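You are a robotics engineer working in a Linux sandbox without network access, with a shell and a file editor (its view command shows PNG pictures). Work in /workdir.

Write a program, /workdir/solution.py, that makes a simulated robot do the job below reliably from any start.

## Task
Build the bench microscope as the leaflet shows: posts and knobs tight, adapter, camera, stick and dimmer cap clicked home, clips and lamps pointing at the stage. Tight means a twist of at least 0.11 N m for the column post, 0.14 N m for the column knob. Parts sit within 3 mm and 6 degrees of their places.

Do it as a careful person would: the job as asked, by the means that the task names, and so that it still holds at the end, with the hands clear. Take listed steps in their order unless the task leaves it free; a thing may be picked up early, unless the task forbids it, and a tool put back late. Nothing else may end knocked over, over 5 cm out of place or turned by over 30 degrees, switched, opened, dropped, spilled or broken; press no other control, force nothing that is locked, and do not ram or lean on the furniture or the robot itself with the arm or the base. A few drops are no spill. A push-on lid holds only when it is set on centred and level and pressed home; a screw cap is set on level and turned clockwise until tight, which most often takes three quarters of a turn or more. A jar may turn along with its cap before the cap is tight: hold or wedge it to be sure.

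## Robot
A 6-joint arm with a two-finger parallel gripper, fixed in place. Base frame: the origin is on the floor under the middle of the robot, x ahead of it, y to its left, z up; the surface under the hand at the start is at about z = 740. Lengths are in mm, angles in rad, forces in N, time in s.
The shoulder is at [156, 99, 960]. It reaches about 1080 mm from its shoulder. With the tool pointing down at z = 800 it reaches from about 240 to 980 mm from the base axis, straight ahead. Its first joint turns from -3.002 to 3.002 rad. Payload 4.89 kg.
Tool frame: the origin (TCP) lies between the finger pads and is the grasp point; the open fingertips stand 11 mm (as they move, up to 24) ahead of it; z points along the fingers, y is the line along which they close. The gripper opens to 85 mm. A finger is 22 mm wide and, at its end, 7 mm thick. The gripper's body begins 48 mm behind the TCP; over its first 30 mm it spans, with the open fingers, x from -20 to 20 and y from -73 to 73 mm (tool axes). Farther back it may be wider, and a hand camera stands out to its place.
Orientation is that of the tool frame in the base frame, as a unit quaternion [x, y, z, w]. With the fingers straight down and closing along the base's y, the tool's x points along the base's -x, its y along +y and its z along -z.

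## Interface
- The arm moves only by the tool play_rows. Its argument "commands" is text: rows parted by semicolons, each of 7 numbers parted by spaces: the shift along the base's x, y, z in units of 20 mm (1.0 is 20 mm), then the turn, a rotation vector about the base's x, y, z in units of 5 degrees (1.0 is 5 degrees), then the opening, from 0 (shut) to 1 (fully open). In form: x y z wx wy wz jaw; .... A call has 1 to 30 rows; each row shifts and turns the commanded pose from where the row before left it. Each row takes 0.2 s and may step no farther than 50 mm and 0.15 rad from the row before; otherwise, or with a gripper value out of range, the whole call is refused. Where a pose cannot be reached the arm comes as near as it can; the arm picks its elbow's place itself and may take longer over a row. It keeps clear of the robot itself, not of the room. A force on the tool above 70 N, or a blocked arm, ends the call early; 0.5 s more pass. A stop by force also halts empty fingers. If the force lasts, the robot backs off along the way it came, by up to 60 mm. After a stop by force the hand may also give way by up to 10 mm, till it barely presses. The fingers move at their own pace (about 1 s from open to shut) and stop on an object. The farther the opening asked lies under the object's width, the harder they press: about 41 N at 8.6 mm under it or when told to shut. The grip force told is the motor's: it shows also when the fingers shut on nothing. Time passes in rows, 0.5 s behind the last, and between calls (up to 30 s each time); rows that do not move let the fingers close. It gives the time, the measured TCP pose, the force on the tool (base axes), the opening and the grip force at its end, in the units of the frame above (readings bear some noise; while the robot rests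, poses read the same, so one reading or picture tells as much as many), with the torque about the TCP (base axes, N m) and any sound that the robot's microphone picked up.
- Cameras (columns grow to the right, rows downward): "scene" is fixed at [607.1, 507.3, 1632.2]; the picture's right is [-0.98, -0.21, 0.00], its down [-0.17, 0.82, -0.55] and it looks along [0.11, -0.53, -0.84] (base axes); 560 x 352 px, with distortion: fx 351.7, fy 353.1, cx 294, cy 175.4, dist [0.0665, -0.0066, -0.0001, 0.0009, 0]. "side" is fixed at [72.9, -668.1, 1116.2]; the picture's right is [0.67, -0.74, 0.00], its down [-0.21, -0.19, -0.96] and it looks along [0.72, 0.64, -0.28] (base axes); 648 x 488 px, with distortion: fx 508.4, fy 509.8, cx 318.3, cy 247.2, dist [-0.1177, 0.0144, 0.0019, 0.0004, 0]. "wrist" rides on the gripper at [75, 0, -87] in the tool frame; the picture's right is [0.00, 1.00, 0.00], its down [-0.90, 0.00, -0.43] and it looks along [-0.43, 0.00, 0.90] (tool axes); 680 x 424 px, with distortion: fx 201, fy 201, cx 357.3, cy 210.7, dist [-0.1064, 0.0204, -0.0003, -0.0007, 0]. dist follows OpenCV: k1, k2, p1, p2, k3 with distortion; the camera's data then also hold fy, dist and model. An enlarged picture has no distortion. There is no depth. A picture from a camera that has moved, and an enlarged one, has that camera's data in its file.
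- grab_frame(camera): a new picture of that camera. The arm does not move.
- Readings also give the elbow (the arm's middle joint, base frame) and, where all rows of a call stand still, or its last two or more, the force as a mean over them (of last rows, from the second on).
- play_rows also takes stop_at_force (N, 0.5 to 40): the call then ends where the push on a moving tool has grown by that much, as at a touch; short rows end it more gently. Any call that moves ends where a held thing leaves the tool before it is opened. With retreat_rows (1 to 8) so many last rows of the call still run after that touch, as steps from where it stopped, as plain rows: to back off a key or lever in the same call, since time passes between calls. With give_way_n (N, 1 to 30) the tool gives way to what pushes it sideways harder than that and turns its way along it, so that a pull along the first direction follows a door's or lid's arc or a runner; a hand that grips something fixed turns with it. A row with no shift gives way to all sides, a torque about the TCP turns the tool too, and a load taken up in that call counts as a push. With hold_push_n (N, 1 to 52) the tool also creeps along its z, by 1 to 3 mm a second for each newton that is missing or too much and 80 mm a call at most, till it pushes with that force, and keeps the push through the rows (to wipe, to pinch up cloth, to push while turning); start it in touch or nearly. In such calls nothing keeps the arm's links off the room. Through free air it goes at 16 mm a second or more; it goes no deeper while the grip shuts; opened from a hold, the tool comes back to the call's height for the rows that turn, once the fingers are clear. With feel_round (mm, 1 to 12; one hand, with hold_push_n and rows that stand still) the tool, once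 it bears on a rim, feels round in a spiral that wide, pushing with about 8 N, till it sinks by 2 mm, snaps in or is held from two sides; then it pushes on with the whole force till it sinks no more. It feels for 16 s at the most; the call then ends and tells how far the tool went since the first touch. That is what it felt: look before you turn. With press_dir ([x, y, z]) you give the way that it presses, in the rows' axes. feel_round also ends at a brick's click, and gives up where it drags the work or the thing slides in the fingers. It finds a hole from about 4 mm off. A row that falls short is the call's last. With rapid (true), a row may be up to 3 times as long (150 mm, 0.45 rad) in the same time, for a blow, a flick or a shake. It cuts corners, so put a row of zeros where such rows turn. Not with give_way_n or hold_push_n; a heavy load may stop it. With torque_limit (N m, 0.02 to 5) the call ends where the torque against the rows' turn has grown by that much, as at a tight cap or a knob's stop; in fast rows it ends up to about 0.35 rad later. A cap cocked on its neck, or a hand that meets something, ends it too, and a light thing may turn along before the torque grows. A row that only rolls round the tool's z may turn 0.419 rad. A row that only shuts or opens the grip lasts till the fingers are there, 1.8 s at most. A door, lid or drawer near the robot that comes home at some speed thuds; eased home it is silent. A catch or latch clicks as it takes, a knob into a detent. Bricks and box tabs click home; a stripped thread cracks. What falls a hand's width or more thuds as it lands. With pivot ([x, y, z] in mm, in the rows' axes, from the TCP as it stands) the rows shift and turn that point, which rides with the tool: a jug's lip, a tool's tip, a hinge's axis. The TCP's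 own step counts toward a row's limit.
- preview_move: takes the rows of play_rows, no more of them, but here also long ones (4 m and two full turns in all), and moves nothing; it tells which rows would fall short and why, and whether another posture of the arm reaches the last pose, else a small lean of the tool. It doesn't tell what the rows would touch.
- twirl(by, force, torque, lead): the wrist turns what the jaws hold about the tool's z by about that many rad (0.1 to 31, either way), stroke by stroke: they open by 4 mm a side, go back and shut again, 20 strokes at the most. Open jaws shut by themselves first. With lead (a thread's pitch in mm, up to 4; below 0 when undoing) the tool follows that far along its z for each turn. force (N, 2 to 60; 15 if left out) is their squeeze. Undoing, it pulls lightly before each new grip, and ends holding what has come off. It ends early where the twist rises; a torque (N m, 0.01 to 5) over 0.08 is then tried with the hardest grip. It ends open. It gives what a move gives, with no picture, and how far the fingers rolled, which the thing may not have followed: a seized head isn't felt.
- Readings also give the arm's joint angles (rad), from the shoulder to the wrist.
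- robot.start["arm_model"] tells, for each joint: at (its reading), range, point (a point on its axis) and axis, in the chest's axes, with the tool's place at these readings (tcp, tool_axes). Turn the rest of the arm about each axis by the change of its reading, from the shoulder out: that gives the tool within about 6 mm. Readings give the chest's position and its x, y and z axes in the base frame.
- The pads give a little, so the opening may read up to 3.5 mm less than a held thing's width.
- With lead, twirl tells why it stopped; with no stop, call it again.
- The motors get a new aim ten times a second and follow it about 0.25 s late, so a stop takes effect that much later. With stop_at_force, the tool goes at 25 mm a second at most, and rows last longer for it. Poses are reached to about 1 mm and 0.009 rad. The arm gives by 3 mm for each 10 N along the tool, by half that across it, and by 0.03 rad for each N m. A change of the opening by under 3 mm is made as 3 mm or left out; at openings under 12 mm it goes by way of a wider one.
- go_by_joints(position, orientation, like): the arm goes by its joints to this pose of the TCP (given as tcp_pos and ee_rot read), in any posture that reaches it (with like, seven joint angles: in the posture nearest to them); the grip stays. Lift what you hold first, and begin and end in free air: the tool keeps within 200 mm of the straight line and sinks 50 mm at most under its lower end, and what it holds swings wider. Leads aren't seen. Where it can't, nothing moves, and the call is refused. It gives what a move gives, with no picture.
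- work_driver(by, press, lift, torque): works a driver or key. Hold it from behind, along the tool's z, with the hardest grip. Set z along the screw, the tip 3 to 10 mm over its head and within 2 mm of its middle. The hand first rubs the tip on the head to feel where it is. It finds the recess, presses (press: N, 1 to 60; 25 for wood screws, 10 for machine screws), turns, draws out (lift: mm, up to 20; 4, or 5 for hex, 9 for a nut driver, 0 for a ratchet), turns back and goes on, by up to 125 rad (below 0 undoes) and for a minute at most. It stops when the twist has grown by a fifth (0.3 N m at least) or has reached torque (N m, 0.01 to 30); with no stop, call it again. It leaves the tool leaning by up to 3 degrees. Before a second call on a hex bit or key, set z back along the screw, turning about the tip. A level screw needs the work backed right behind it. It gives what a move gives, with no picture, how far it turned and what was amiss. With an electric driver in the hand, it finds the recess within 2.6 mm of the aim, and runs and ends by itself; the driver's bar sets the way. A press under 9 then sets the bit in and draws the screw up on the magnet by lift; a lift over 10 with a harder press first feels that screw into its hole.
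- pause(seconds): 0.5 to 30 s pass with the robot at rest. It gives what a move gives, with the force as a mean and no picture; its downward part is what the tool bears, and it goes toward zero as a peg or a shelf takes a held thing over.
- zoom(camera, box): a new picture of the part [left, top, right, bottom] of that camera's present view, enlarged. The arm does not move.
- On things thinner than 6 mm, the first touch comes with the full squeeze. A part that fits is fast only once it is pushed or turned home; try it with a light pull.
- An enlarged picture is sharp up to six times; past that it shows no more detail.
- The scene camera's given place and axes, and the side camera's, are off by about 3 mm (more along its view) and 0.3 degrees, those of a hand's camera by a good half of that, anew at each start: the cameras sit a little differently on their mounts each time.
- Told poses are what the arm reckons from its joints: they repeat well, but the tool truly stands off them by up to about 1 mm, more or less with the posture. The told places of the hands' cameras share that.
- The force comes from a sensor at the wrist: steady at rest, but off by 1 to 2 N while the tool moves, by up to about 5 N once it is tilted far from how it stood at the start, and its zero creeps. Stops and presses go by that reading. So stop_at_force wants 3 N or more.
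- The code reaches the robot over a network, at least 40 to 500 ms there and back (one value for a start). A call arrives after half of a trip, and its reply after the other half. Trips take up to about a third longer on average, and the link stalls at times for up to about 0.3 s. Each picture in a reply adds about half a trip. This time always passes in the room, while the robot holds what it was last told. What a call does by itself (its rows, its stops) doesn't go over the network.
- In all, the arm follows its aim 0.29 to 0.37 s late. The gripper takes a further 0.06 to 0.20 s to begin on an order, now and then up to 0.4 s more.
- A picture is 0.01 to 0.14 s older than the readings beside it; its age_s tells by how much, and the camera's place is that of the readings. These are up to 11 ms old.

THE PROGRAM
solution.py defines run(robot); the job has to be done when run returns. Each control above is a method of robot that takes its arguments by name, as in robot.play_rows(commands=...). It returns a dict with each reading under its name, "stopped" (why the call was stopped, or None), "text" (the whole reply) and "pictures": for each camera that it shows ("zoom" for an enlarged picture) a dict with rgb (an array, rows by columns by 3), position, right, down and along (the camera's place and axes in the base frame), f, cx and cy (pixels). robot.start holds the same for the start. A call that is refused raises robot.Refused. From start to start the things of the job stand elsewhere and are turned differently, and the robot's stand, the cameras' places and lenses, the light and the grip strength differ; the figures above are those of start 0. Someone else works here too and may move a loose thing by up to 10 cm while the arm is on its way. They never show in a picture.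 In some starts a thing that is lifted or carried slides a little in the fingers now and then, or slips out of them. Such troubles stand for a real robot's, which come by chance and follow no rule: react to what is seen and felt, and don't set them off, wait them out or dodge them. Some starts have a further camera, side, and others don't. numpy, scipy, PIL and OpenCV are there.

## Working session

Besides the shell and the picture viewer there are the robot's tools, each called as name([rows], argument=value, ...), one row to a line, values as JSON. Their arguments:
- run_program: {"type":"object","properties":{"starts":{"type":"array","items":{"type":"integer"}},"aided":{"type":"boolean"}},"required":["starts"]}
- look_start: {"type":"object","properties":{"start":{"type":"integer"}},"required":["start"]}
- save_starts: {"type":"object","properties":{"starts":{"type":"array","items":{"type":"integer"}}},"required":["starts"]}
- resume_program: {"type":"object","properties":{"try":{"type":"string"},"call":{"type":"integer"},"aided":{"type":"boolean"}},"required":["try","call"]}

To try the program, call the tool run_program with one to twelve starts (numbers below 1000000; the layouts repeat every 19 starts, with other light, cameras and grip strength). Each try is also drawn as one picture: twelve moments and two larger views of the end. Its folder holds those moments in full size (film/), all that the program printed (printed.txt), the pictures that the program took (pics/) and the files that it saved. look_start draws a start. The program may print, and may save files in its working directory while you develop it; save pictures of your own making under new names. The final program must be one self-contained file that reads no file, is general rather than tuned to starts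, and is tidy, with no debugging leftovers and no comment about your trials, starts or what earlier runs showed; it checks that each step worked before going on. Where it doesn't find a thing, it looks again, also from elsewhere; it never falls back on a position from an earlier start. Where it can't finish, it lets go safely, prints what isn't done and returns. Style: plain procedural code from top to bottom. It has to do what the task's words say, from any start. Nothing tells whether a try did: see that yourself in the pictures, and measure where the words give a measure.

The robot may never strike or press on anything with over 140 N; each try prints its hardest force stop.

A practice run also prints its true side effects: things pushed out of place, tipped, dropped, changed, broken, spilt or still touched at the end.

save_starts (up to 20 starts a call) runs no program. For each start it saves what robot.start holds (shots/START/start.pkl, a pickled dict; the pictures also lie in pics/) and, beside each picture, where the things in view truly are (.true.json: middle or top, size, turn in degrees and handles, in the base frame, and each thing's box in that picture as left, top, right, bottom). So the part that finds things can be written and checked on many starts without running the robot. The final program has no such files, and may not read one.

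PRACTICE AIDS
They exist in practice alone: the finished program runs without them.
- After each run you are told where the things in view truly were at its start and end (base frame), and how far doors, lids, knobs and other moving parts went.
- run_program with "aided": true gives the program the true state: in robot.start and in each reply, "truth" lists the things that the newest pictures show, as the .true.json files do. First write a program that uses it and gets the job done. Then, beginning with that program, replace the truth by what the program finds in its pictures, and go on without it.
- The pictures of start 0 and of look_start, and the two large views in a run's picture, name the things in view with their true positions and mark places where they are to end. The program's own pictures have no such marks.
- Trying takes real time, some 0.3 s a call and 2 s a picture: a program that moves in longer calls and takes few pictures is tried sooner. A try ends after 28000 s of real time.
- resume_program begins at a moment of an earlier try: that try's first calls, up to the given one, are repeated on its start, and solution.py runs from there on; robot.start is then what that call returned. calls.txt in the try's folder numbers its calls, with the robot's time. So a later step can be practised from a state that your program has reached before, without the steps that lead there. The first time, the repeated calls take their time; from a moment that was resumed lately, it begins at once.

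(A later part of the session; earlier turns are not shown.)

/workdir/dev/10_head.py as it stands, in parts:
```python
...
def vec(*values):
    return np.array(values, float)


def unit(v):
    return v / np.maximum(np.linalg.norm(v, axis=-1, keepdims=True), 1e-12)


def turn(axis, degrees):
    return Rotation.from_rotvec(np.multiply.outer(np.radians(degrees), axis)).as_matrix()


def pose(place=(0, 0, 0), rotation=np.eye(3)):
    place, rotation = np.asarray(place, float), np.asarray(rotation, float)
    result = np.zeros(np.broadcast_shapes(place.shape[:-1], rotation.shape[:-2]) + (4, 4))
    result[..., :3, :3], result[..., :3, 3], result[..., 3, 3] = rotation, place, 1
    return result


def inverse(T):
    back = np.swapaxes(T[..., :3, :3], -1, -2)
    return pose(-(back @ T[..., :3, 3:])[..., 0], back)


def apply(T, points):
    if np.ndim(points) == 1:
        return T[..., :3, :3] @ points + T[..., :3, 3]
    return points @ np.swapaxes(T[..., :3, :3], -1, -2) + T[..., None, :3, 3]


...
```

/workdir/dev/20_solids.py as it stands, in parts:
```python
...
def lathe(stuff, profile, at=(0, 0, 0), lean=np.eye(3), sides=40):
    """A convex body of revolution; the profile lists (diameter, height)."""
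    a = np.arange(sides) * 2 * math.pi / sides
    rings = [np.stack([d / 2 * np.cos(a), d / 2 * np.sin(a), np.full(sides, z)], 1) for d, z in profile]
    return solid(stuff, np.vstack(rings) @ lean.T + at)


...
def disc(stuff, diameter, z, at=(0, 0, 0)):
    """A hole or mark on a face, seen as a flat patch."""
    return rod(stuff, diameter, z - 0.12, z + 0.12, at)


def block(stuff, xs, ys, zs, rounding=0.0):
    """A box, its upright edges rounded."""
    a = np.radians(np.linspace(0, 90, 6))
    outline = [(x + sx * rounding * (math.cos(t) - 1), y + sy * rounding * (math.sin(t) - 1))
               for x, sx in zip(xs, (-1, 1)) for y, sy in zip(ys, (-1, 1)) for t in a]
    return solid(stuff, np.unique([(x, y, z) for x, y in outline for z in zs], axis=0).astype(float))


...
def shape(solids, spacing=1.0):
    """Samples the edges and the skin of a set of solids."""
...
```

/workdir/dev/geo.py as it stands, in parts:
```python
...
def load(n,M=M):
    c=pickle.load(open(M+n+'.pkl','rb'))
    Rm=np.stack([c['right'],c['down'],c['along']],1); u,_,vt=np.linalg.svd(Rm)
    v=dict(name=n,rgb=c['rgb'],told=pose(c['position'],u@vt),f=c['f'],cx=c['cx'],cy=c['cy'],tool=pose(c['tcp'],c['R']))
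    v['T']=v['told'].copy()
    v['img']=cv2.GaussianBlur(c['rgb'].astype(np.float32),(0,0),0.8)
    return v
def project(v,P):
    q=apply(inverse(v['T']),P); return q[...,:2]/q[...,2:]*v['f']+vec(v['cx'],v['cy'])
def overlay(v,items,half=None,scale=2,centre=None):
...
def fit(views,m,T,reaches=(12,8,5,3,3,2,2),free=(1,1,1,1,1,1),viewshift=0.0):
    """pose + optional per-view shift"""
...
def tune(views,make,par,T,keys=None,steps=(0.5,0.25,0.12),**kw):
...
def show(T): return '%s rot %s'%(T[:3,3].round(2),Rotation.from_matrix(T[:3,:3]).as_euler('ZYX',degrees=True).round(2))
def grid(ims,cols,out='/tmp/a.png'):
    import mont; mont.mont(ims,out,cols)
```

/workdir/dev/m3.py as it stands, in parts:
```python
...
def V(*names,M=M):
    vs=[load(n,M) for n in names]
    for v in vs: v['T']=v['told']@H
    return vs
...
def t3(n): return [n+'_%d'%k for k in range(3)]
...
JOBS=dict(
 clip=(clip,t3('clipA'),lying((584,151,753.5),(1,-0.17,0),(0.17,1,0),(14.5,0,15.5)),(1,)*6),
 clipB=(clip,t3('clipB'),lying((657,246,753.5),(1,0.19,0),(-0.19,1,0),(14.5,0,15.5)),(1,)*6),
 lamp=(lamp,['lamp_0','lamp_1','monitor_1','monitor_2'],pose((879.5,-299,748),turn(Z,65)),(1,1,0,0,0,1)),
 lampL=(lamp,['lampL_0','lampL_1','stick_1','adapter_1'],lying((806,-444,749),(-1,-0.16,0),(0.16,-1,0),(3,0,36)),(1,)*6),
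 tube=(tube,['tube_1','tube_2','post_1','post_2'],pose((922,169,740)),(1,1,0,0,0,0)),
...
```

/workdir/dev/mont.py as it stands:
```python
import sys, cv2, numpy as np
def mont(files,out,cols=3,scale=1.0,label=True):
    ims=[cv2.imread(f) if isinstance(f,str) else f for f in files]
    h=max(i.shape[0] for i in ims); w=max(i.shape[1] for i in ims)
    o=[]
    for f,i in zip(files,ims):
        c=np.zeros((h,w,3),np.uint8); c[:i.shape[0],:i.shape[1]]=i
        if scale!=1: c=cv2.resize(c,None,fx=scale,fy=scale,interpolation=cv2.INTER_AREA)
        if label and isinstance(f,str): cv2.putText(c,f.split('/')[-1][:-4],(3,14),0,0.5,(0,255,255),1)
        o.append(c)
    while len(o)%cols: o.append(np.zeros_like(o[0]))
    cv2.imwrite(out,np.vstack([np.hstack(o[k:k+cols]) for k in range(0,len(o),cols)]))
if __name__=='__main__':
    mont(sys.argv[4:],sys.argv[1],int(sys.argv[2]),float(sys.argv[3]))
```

```bash
cd /workdir/dev; export OMP_NUM_THREADS=1 OPENBLAS_NUM_THREADS=1; grep "^grip\|^back\|^lift" ../runs/011_start0/log.txt | cut -c1-130; cat > prof.py <<'EOF'
from geo import *
import mont,sys
def prof(n,M,px=5.0,half=None):
    v=load(n,M); R=v['tool'][:3,:3]; o=v['tool'][:3,3]
    H,W=v['rgb'].shape[:2]; ray=unit(v['T'][:3,:3]@vec((W/2-v['cx'])/v['f'],(H/2-v['cy'])/v['f'],1)); z=R[:,2]; r=unit(np.cross(z,ray))
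    dist=np.linalg.norm(o-v['T'][:3,3]); half=H/2*dist/v['f']; px=300/half
    zc=np.linalg.lstsq(np.stack([z,-ray],1),v['T'][:3,3]-o,rcond=None)[0][0]
    a,b=np.meshgrid((np.arange(600)-300)/px,(np.arange(600)-300)/px+zc)
    uv=project(v,(o+a[...,None]*r+b[...,None]*z).reshape(-1,3)).reshape(600,600,2).astype(np.float32)
    im=cv2.remap((255*(v['rgb'][:,:,::-1]/255.)**0.65).astype(np.uint8),uv[...,0],uv[...,1],cv2.INTER_CUBIC); g=im.copy()
    for k in range(-100,200,5 if half<45 else 10):
        x=int(round(300+k*px)); y=int(round(300+(k-zc)*px))
        cv2.line(g,(x,0),(x,600),(0,255,255),1); cv2.line(g,(0,y),(600,y),(0,255,255),1)
    im=cv2.addWeighted(im,0.8,g,0.2,0)
    for k in range(-100,200,10):
        cv2.putText(im,str(k),(int(300+k*px)-6,595),0,0.4,(0,0,255),1); cv2.putText(im,str(k),(2,int(300+(k-zc)*px)+4),0,0.4,(0,0,255),1)
    cv2.putText(im,n,(250,14),0,0.5,(0,0,255),1); return im
if __name__=='__main__':
    mont.mont([prof(n,'/workdir/runs/011_start%d/my/'%(4 if 'lens' in n else 0)) for n in sys.argv[2:]],sys.argv[1],3)
EOF
python3 prof.py /tmp/a.png stick_0 stick_1 stick_2 cam_0 cam_1 cam_2 post_0 post_1 post_2
```

```text
grip t 8.8 p [623.5, -377.0, 800.5] F [0.3, 0.6, 0.1] T [-0.09, 0.02, 0.03] w 17.2 40.9 |  | []
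lift t 10.5 p [623.5, -377.1, 840.3] F [0.2, 0.1, -1.5] T [-0.04, 0.02, 0.01] w 17.2 41.5 |  | []
back t 38.0 p [623.4, -376.3, 810.1] F [-0.2, 0.3, 0.1] T [-0.11, -0.1, 0.03] w 16.8 41.4 | stopped in row 8: the force on the too
grip t 48.3 p [591.6, -235.0, 790.6] F [-0.2, 1.1, 0.5] T [-0.17, -0.04, 0.04] w 50.0 40.3 |  | []
lift t 50.0 p [591.1, -234.3, 830.2] F [0.1, -0.3, -1.7] T [0.04, 0.01, 0.04] w 50.0 39.5 |  | []
back t 78.2 p [592.6, -235.7, 797.0] F [0.6, 1.0, 0.5] T [-0.14, 0.04, 0.05] w 50.0 40.3 | stopped in row 7: the force on the tool
grip t 88.5 p [753.9, -376.3, 775.1] F [-0.3, 0.4, 0.2] T [-0.04, -0.01, 0.03] w 34.0 40.8 |  | []
lift t 90.1 p [753.7, -376.2, 814.2] F [-0.3, -0.1, -1.0] T [0.01, -0.03, 0.04] w 34.0 40.8 |  | []
back t 118.0 p [754.6, -377.3, 775.2] F [-1.2, 0.6, 2.1] T [-0.08, 0.0, 0.05] w 33.2 40.9 |  | []
grip t 129.8 p [754.2, -220.3, 791.9] F [-0.4, 0.2, 0.2] T [-0.05, -0.03, 0.03] w 58.0 40.2 |  | []
lift t 131.5 p [754.9, -220.8, 831.8] F [-0.3, 0.2, -0.9] T [-0.04, -0.04, -0.01] w 58.0 40.2 |  | []
back t 159.1 p [752.7, -221.4, 792.7] F [0.1, 0.0, -1.5] T [0.03, 0.03, 0.05] w 58.0 40.6 |  | []
grip t 169.5 p [877.7, -300.5, 827.5] F [0.0, 0.3, 0.2] T [-0.02, 0.04, 0.03] w 15.9 41.1 |  | []
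lift t 171.2 p [877.6, -300.5, 867.6] F [-0.6, 0.1, -1.0] T [-0.02, -0.06, 0.03] w 15.9 40.9 |  | []
back t 203.2 p [877.6, -299.1, 827.3] F [0.6, 0.2, -0.7] T [-0.03, 0.15, 0.04] w 15.9 41.1 |  | []
grip t 212.6 p [845.1, -232.6, 832.2] F [-0.3, 0.4, -0.3] T [-0.04, -0.09, 0.04] w 12.0 40.6 |  | []
lift t 214.2 p [844.7, -232.5, 872.4] F [0.2, 0.0, -1.0] T [-0.02, 0.03, 0.05] w 12.0 40.3 |  | []
back t 248.0 p [845.4, -232.8, 841.8] F [0.3, 0.3, -0.2] T [0.01, -0.04, 0.03] w 12.0 40.4 | stopped in row 7: the force on the to
grip t 259.1 p [810.6, 90.8, 776.7] F [-0.1, 0.0, 0.8] T [-0.06, 0.18, 0.05] w 32.0 40.5 |  | []
lift t 260.7 p [810.7, 90.7, 816.4] F [-0.8, 0.0, -3.3] T [-0.03, -0.08, 0.03] w 32.0 40.7 |  | []
back t 288.8 p [811.8, 92.1, 782.4] F [-0.2, 0.0, -1.7] T [-0.01, 0.04, 0.02] w 32.0 41.1 | stopped in row 8: the force on the too
grip t 298.6 p [742.3, 221.0, 784.8] F [-0.1, -0.4, 0.1] T [0.0, -0.02, 0.03] w 28.1 40.8 |  | []
lift t 300.2 p [742.1, 221.0, 825.3] F [-0.5, 1.0, -1.0] T [-0.14, -0.08, 0.02] w 28.1 40.4 |  | []
back t 329.6 p [743.6, 222.4, 784.8] F [-0.7, 0.1, 0.2] T [-0.01, -0.12, 0.03] w 28.1 40.8 | stopped in row 8: the force on the to
grip t 341.1 p [855.6, 205.2, 830.0] F [0.1, 0.4, 0.3] T [-0.07, -0.01, 0.04] w 15.9 41.4 |  | []
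lift t 342.8 p [855.3, 205.2, 870.6] F [-0.4, -0.2, -0.5] T [0.0, -0.06, 0.03] w 15.9 0.5 |  | []
back t 375.5 p [859.9, 204.9, 877.8] F [-1.0, -0.2, 4.5] T [0.01, 0.07, 0.03] w 5.6 38.9 | stopped in row 2: the force on the tool
```

View /tmp/a.png

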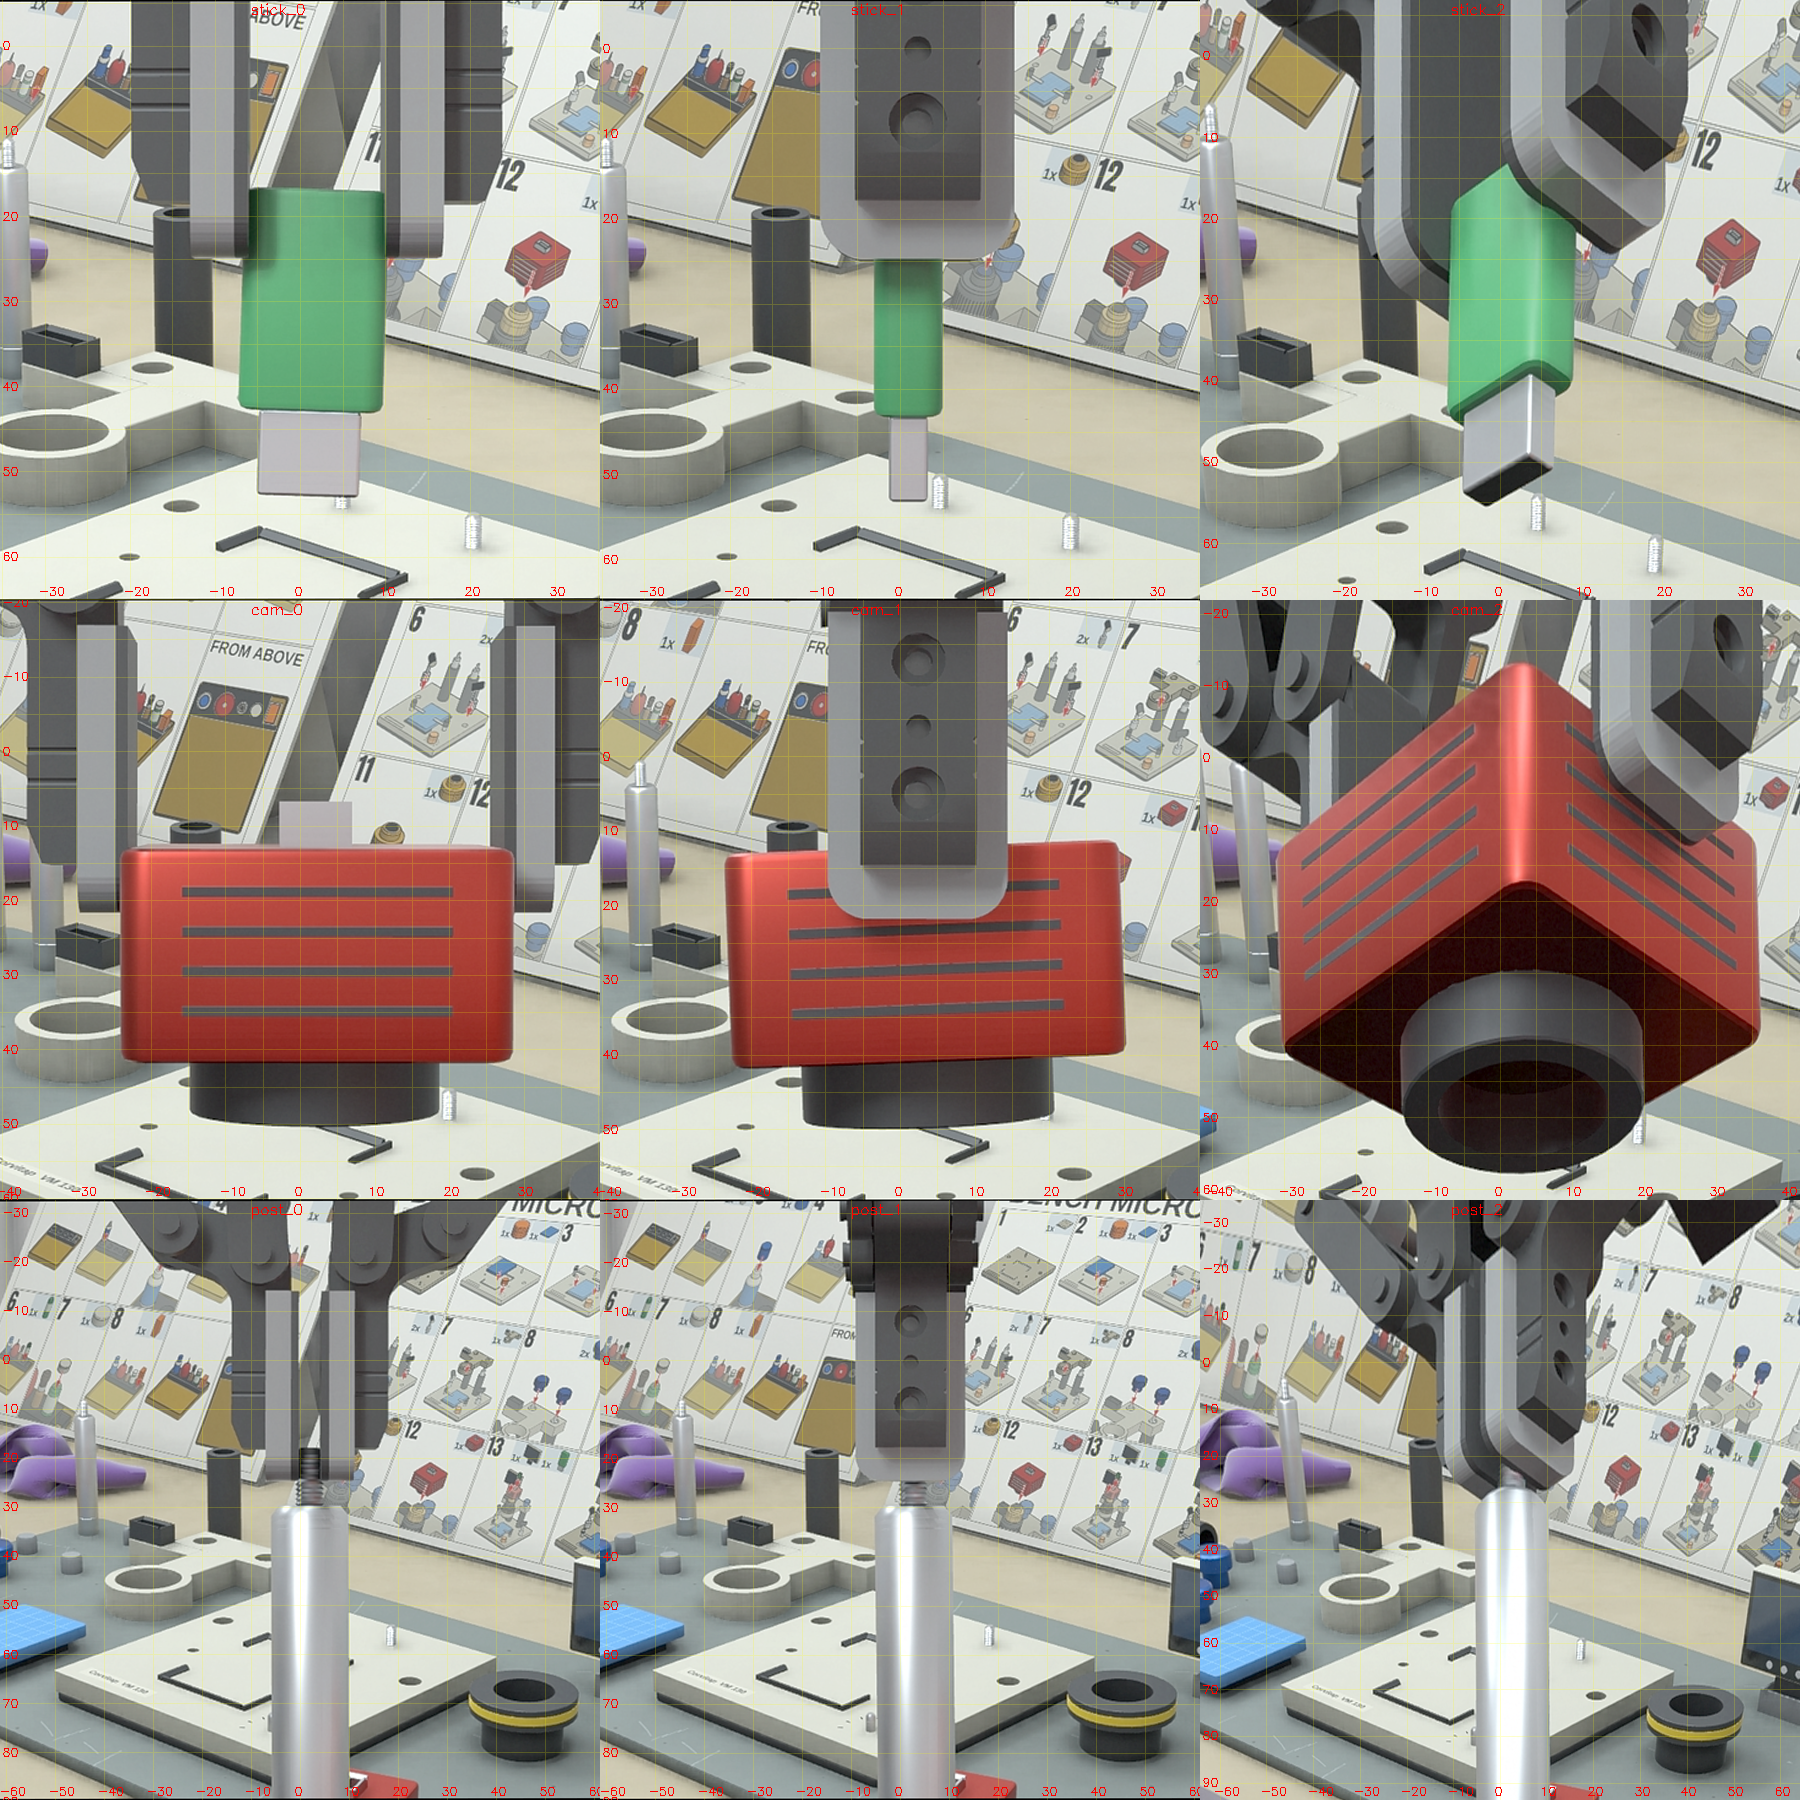

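```bash
cd /workdir/dev; export OMP_NUM_THREADS=1 OPENBLAS_NUM_THREADS=1; python3 prof.py /tmp/a.png adapter_0 adapter_2 ring_0 lamp_1 knob_0 knob_2 monitor_0 monitor_1 lens_0;  python3 prof.py /tmp/b.png arm_0 arm_1 arm_2 lens_2 ring_2 lamp_2
```

```text
(no output)
```

View /tmp/a.png

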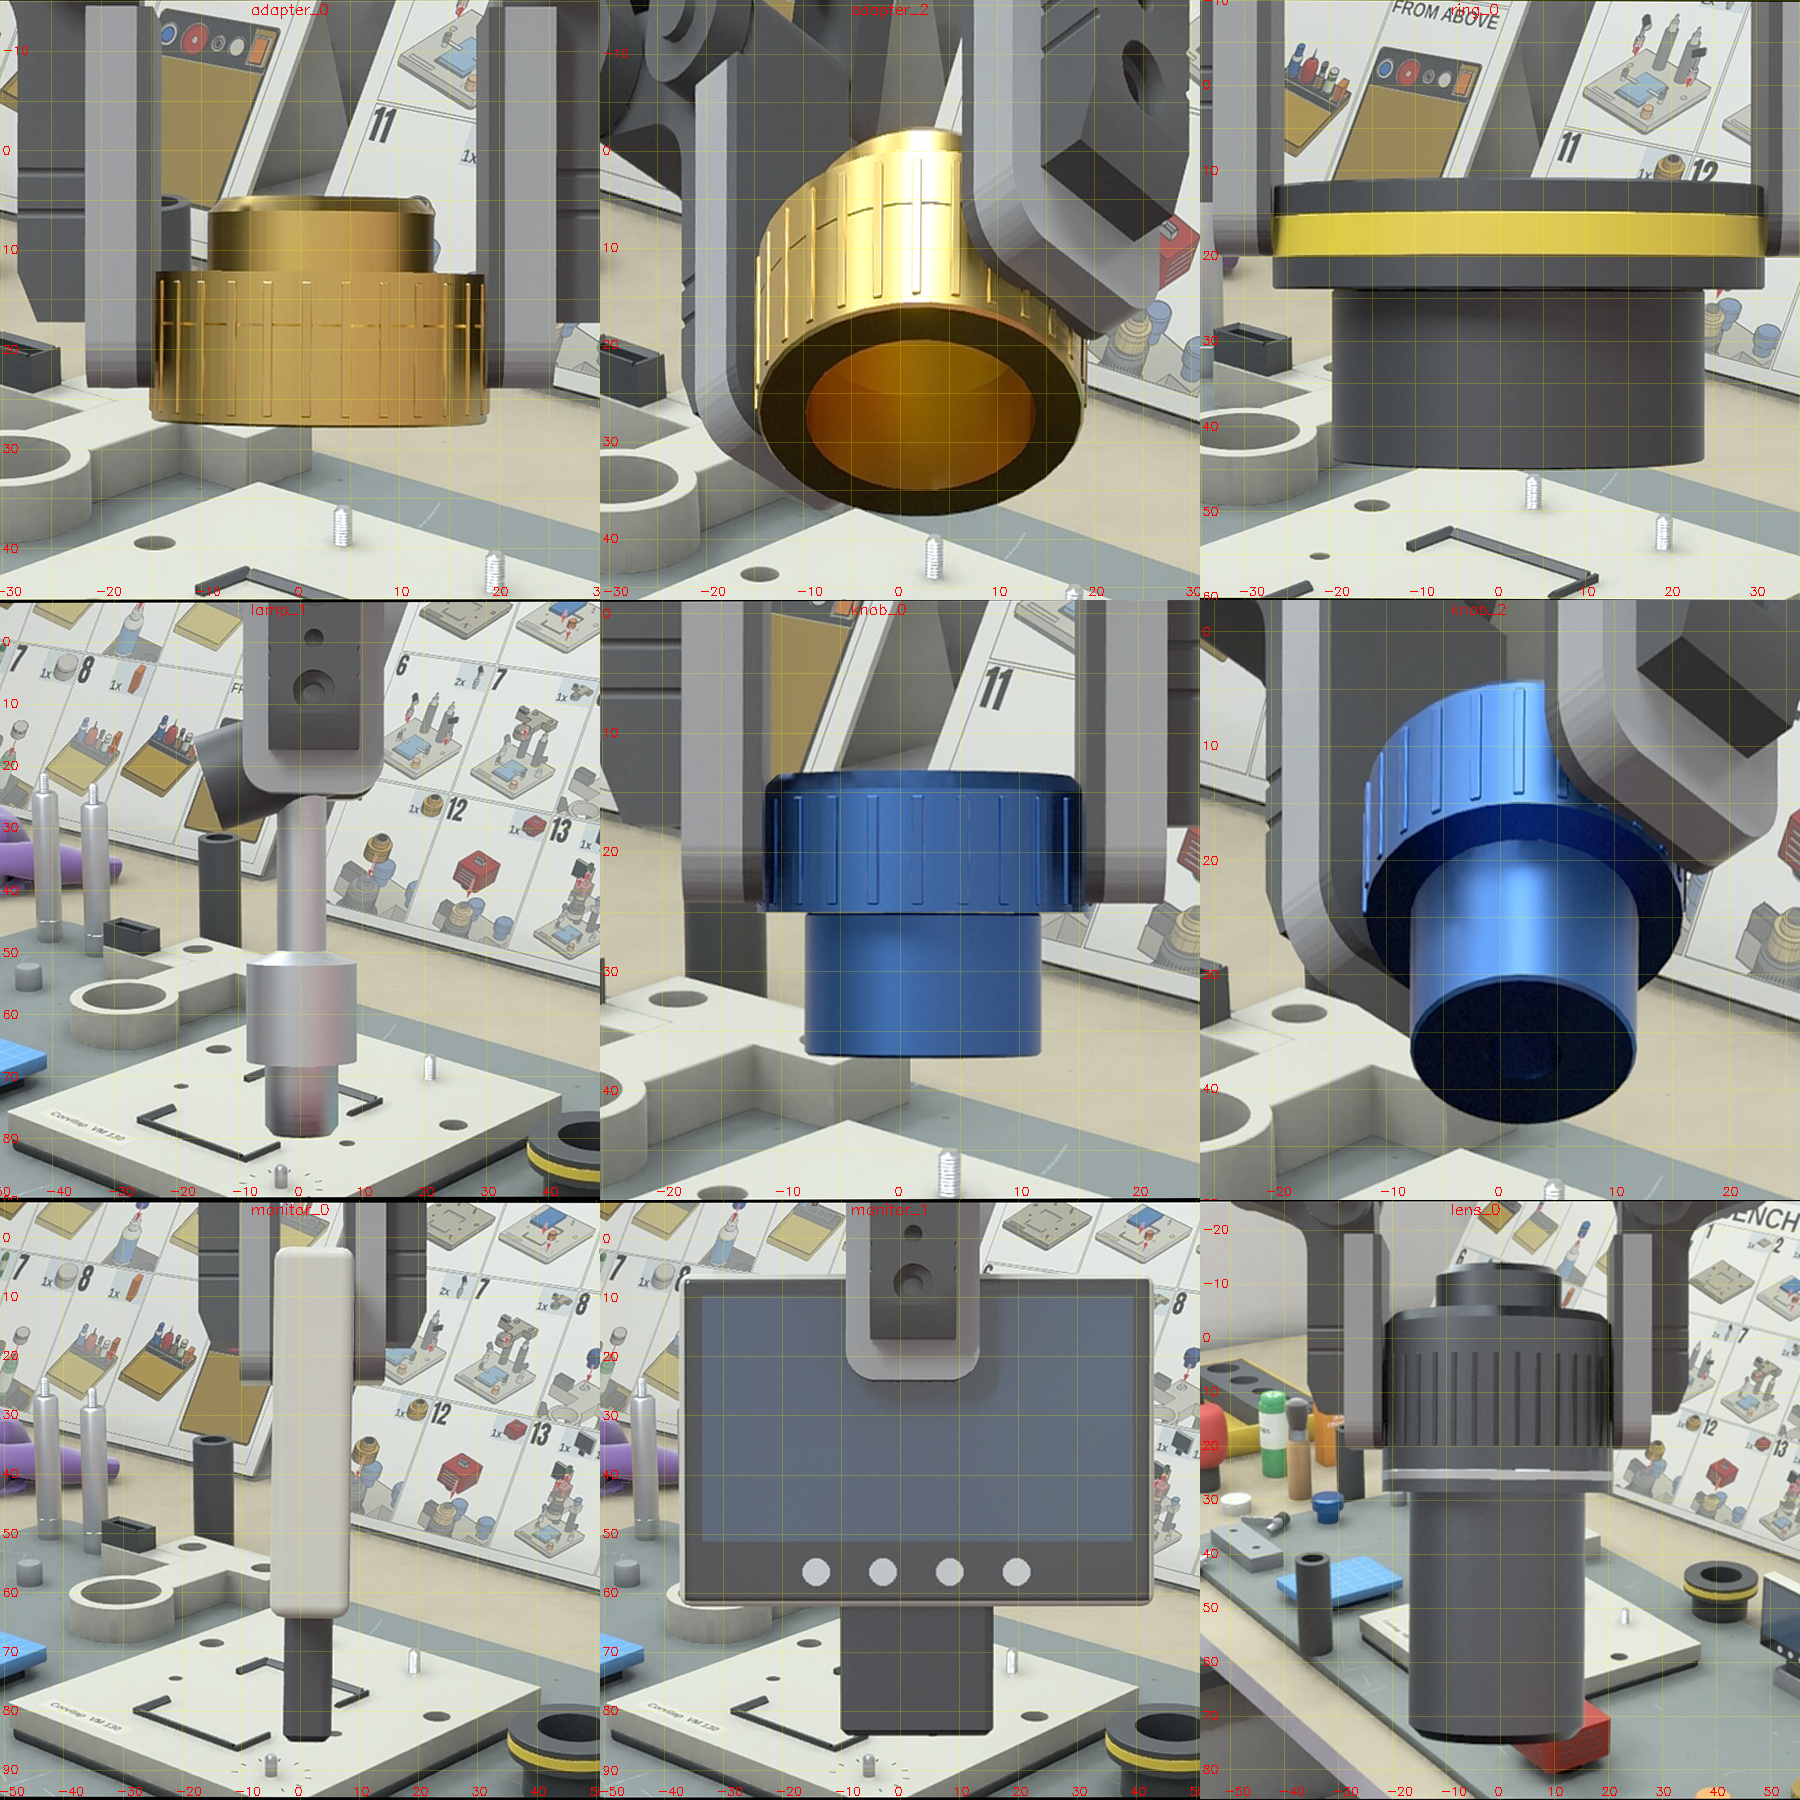

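View /tmp/b.png

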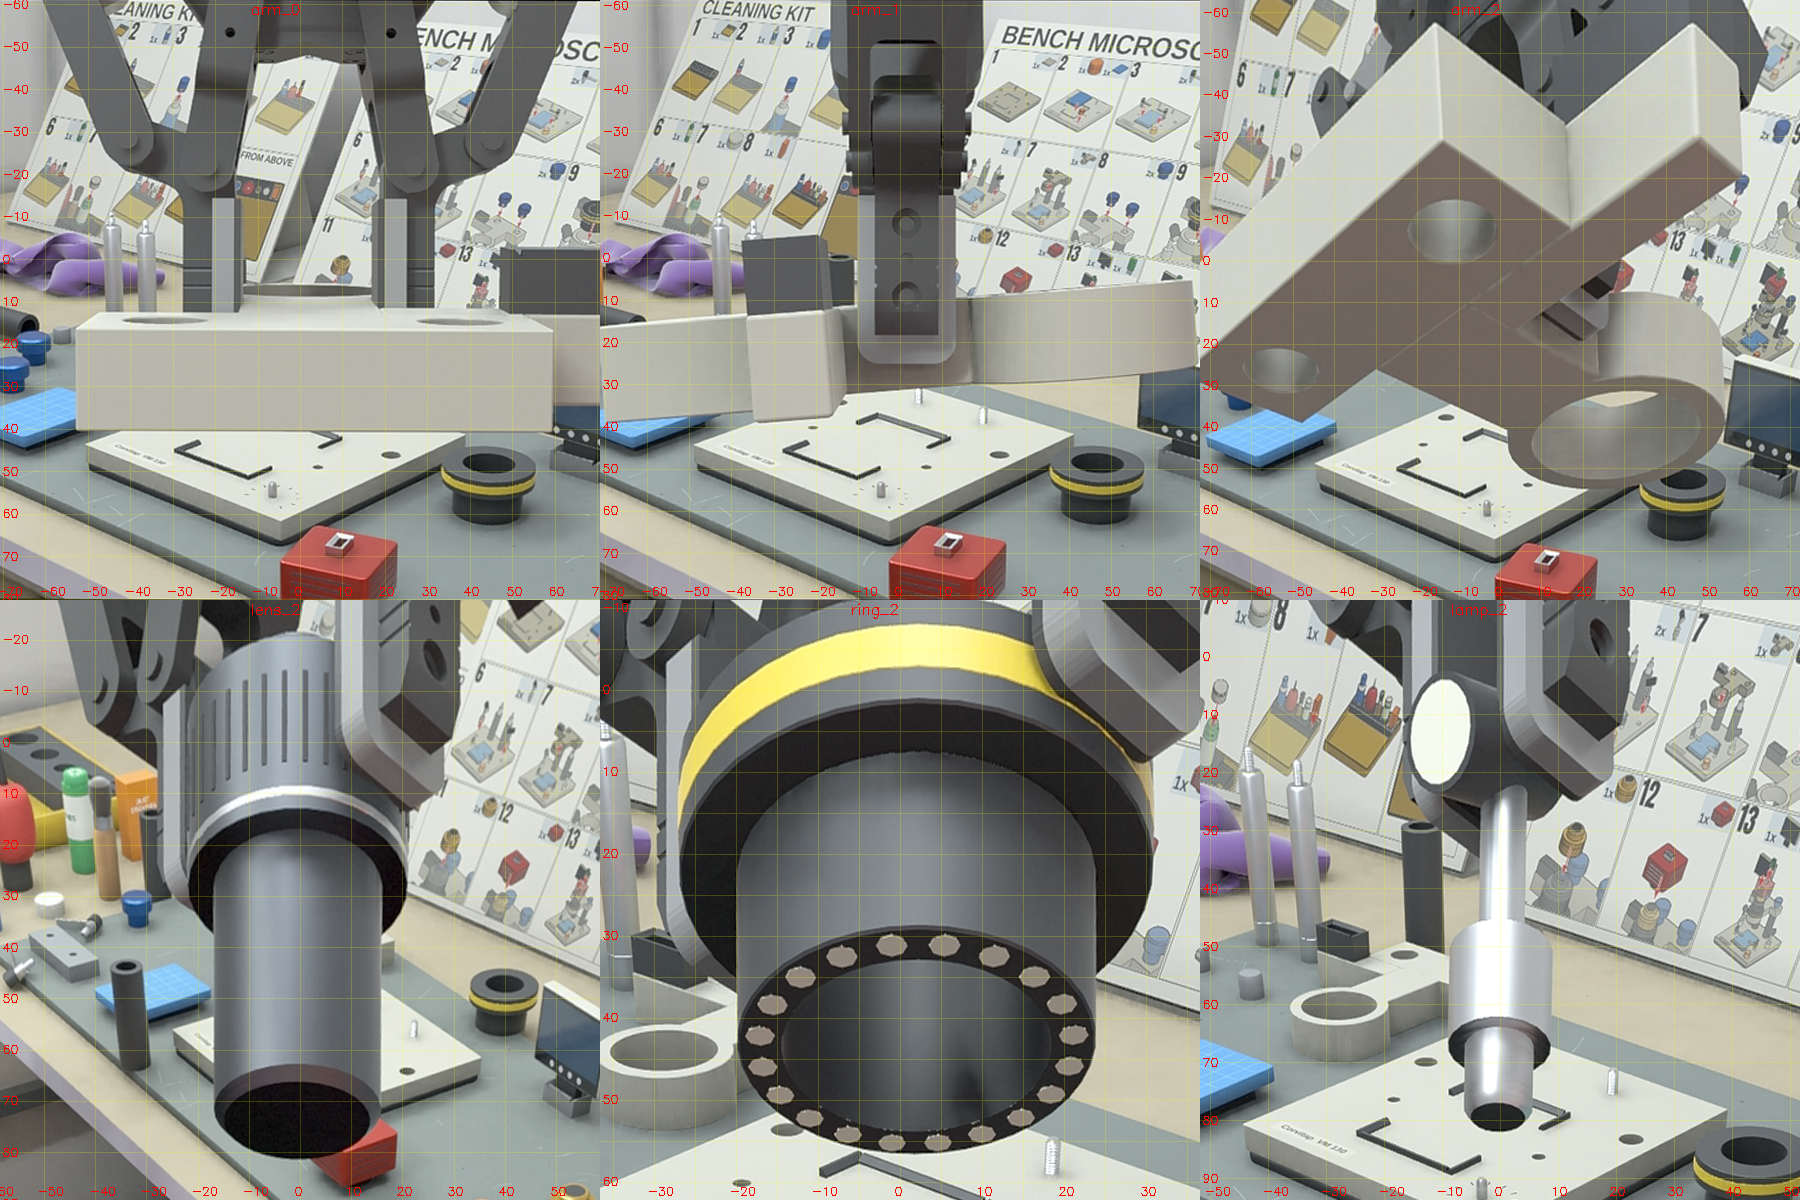

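```bash
cd /workdir/dev; export OMP_NUM_THREADS=1 OPENBLAS_NUM_THREADS=1; ls ../runs/005_start0/my | grep "^[gw]" | tr '\n' ' '; python3 - <<'EOF'
from prof import *
import glob,os
fs=sorted(glob.glob('../runs/005_start0/my/g*.pkl'))
for f in fs:
    v=load(os.path.basename(f)[:-4],'../runs/005_start0/my/'); d=unit(v['tool'][:3,3]-v['T'][:3,3]); print(f[-12:],(v['tool'][:3,:3].T@d).round(2),np.linalg.norm(v['tool'][:3,3]-v['T'][:3,3]).round(),v['f'])
EOF
```

```text
g132_14.pkl g42_14.pkl g42_45.pkl g42_85.pkl w132_14.pkl w42_14.pkl w42_45.pkl w42_85.pkl /g132_14.pkl [ 0.02 -0.97  0.25] 663.0 1346.1
y/g42_14.pkl [-0.97 -0.02  0.25] 663.0 1345.6
y/g42_45.pkl [-0.97 -0.03  0.25] 663.0 1346.1
y/g42_85.pkl [-0.97 -0.02  0.25] 663.0 1345.6
```

```bash
cd /workdir/dev; export OMP_NUM_THREADS=1 OPENBLAS_NUM_THREADS=1; cat > m4.py <<'EOF'
from m3 import *
def arm(h=20,rx=-87,ro=58,ri=45,bw=32,cw=88,c0=-16.5,c1=16.5,hy=30.4,hd=17.2,a0=-32,ay=76,sx=-24,sy=59,sw=34,st=14,sh=14,iw=27,it=9):
    return shape([rod('cream',ro,0,h,(rx,0,0)),disc('none',ri,h,(rx,0,0)),block('cream',(rx+ri/2+1,c0+1),(-bw/2,bw/2),(0,h-0.01)),block('cream',(c0,c1),(-cw/2,cw/2),(0,h)),
      disc('black',hd,h,(0,hy,0)),disc('black',hd,h,(0,-hy,0)),block('cream',(a0,c0),(0,ay),(0,h-0.01)),block('black',(sx-st/2,sx+st/2),(sy-sw/2,sy+sw/2),(h,h+sh))])
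def cam(w=50,z0=9,z1=36,r=4,cd=34,sx=9.7,sy=17.5,sh=6.5): return shape([rod('black',cd,0,z0),block('red',(-w/2,w/2),(-w/2,w/2),(z0,z1),r),block('metal',(-sx/2,sx/2),(-sy/2,sy/2),(z1,z1+sh))])
def lamp(hz=62,a=20,hd=16,h0=-11.6,h1=17.6,ch=4,cd2=10):
    lean=turn(Y,90+a)
    return shape([lathe('metal',[(10,0),(12,2),(12,11)]),lathe('metal',[(18,11),(18,27.3),(8,29.4)]),rod('metal',8,28,hz),lathe('black',[(cd2,h0),(hd,h0+ch),(hd,h1)],(0,0,hz),lean)],0.7)
JOBS.update(arm=(arm,t3('arm')+['post_1'],pose((855.9,92.3,748),turn(Z,0.5)),(1,1,0,0,0,1)),cam=(cam,t3('cam')+['cap_1'],pose((592.4,-234.8,748),turn(Z,17)),(1,1,0,0,0,1)),
 lamp=(lamp,['lamp_0','lamp_1','monitor_1','monitor_2'],pose((879.5,-299,748),turn(Z,65)),(1,1,0,0,0,1)),
 lampL=(lamp,)+JOBS['lampL'][1:])
JOBS['cam']=(cam,JOBS['cam'][1],pose((592.4,-234.8,748),turn(Z,107)),(1,1,0,0,0,1))
ims=[]
for j in sys.argv[2:]:
    make,names,T,free=JOBS[j]; vs=V(*names)
    par={k:p.default for k,p in inspect.signature(make).parameters.items()}
    T,s=fit(vs,make(),T,reaches=(8,5,3,2),free=free)
    if int(sys.argv[1]): par,T,s=tune(vs,make,par,T,steps=(1.5,0.5,0.2),free=free)
    print(j,par,show(T),round(s,2))
    m=make(**par)
    for v in (vs+vs)[:4]:
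        sc=min(3,0.95*220/(m['radius']*v['f']/np.linalg.norm(v['T'][:3,3]-T[:3,3])))
        ims.append(overlay(v,[(m,T)],220,sc))
grid(ims,4)
EOF
time python3 m4.py 1 arm cam lamp
```

```text
arm {'h': 20.3, 'rx': -87, 'ro': 58.5, 'ri': 45.3, 'bw': 31.8, 'cw': 92.8, 'c0': -17.2, 'c1': 16.5, 'hy': 30.4, 'hd': 17.4, 'a0': -32.3, 'ay': 74.5, 'sx': -25.0, 'sy': 60.5, 'sw': 34, 'st': 14.2, 'sh': 13.7, 'iw': 28.5, 'it': 9} [857.71  92.18 748.  ] rot [-0.13  0.    0.  ] 0.61
cam {'w': 50, 'z0': 9.5, 'z1': 36, 'r': 3.3, 'cd': 33.0, 'sx': 9.7, 'sy': 17.2, 'sh': 6.5} [ 592.76 -234.94  748.  ] rot [107.63  -0.     0.  ] 0.57
lamp {'hz': 65.0, 'a': 21.5, 'hd': 16, 'h0': -11.6, 'h1': 17.6, 'ch': 4.5, 'cd2': 10.3} [ 879.57 -299.04  748.  ] rot [63.36  0.    0.  ] 0.37
real	0m14.951s
user	0m14.727s
sys	0m0.224s
```

View /tmp/a.png

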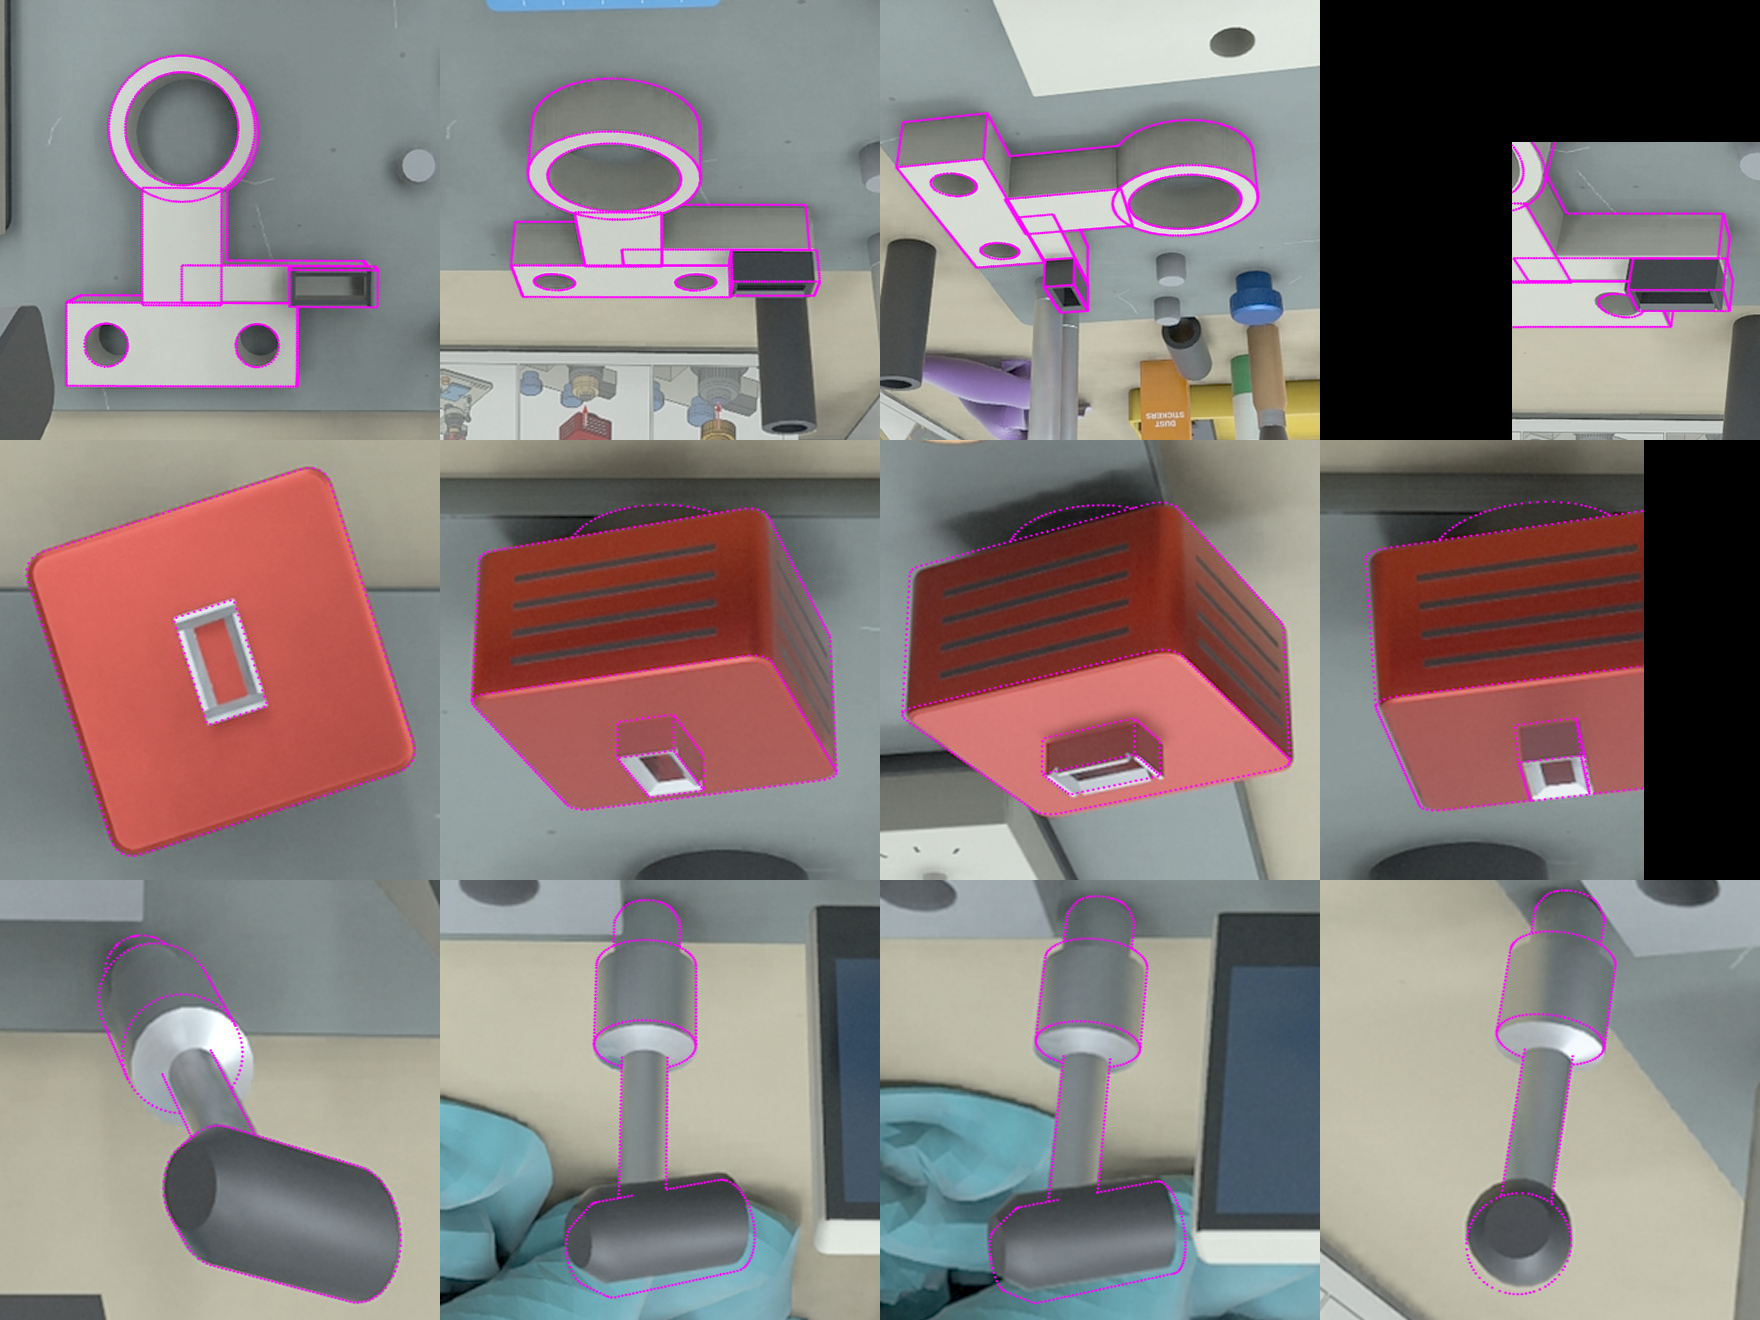

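```bash
cd /workdir/dev; export OMP_NUM_THREADS=1 OPENBLAS_NUM_THREADS=1
python3 - <<'EOF'
from geo import *
for i in range(19):
    B,th,_=pickle.load(open(f'../data/{i}/truth.pkl','rb')); res=[]
    xs,ys=np.meshgrid(np.arange(-130,160,6.),np.arange(-340,340,6.)); P=np.stack([xs,ys,0*xs-18],-1).reshape(-1,3); P=P[np.abs(P[:,1])>100]+B
    xs,ys=np.meshgrid(np.arange(185,240,6.),np.arange(-340,340,6.)); Q=np.stack([xs,ys,0*xs-26],-1).reshape(-1,3)+B
    tb=[]
    for k in range(8):
        for c in 'slr':
            v=load(f'{c}{k}',f'../data/{i}/')
            for PP,rr in((P,res),(Q,tb)):
                uv=project(v,PP); q=apply(inverse(v['T']),PP)
                ok=(uv[:,0]>0)&(uv[:,0]<678)&(uv[:,1]>0)&(uv[:,1]<422)&(q[:,1]/q[:,2]<0.12)
                if ok.sum()>150: rr.append(np.median(v['rgb'][uv[ok,1].astype(int),uv[ok,0].astype(int)],0))
    res=np.array(res); tb=np.array(tb); m=np.median(res,0); print(i,m,res[:,1].min(),res[:,1].max(),(res/res[:,1:2]).std(0).round(3),(np.median(tb,0)/m).round(2))
EOF
```

```text
0 [110.  117.5 112. ] 99.0 128.0 [0.01  0.    0.007] [1.58 1.34 1.11]
1 [108.5 120.  117. ] 102.0 136.0 [0.012 0.    0.007] [1.63 1.41 1.18]
2 [101.  111.5 111. ] 102.5 131.0 [0.018 0.    0.006] [1.6  1.37 1.14]
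3 [110.  121.5 116. ] 106.0 132.0 [0.013 0.    0.005] [1.49 1.26 1.05]
4 [100.  111.5 108.5] 98.0 121.0 [0.017 0.    0.006] [1.52 1.3  1.07]
5 [ 97.  106.5 105. ] 93.0 114.0 [0.012 0.    0.008] [1.47 1.26 1.04]
6 [100.  107.   99.5] 86.0 118.0 [0.01  0.    0.005] [1.52 1.29 1.07]
7 [101.  116.5 117.5] 104.0 129.0 [0.01  0.    0.004] [1.56 1.31 1.09]
8 [ 98.  116.  120.5] 100.0 131.0 [0.011 0.    0.007] [1.61 1.37 1.13]
9 [112.  123.5 122.5] 110.0 136.0 [0.013 0.    0.005] [1.48 1.27 1.05]
10 [114.  125.  119.5] 101.0 144.0 [0.017 0.    0.006] [1.61 1.38 1.15]
11 [101.  104.5  96. ] 90.0 119.0 [0.019 0.    0.007] [1.65 1.39 1.16]
12 [100.5 113.  115.5] 98.0 128.0 [0.01  0.    0.006] [1.55 1.31 1.08]
13 [119.  131.5 127.5] 117.0 142.0 [0.013 0.    0.004] [1.42 1.2  1.  ]
14 [ 94.5 104.5 101.5] 91.0 121.0 [0.02  0.    0.008] [1.65 1.36 1.12]
15 [104.  118.  118.5] 106.0 121.0 [0.014 0.    0.007] [1.5  1.27 1.06]
16 [105.  120.5 121. ] 101.0 132.0 [0.015 0.    0.007] [1.47 1.24 1.02]
17 [185.  205.  202.5] 176.0 228.0 [0.011 0.    0.005] [1.37 1.21 1.02]
18 [118.5 131.5 129.5] 114.0 149.0 [0.013 0.    0.005] [1.47 1.25 1.04]
```

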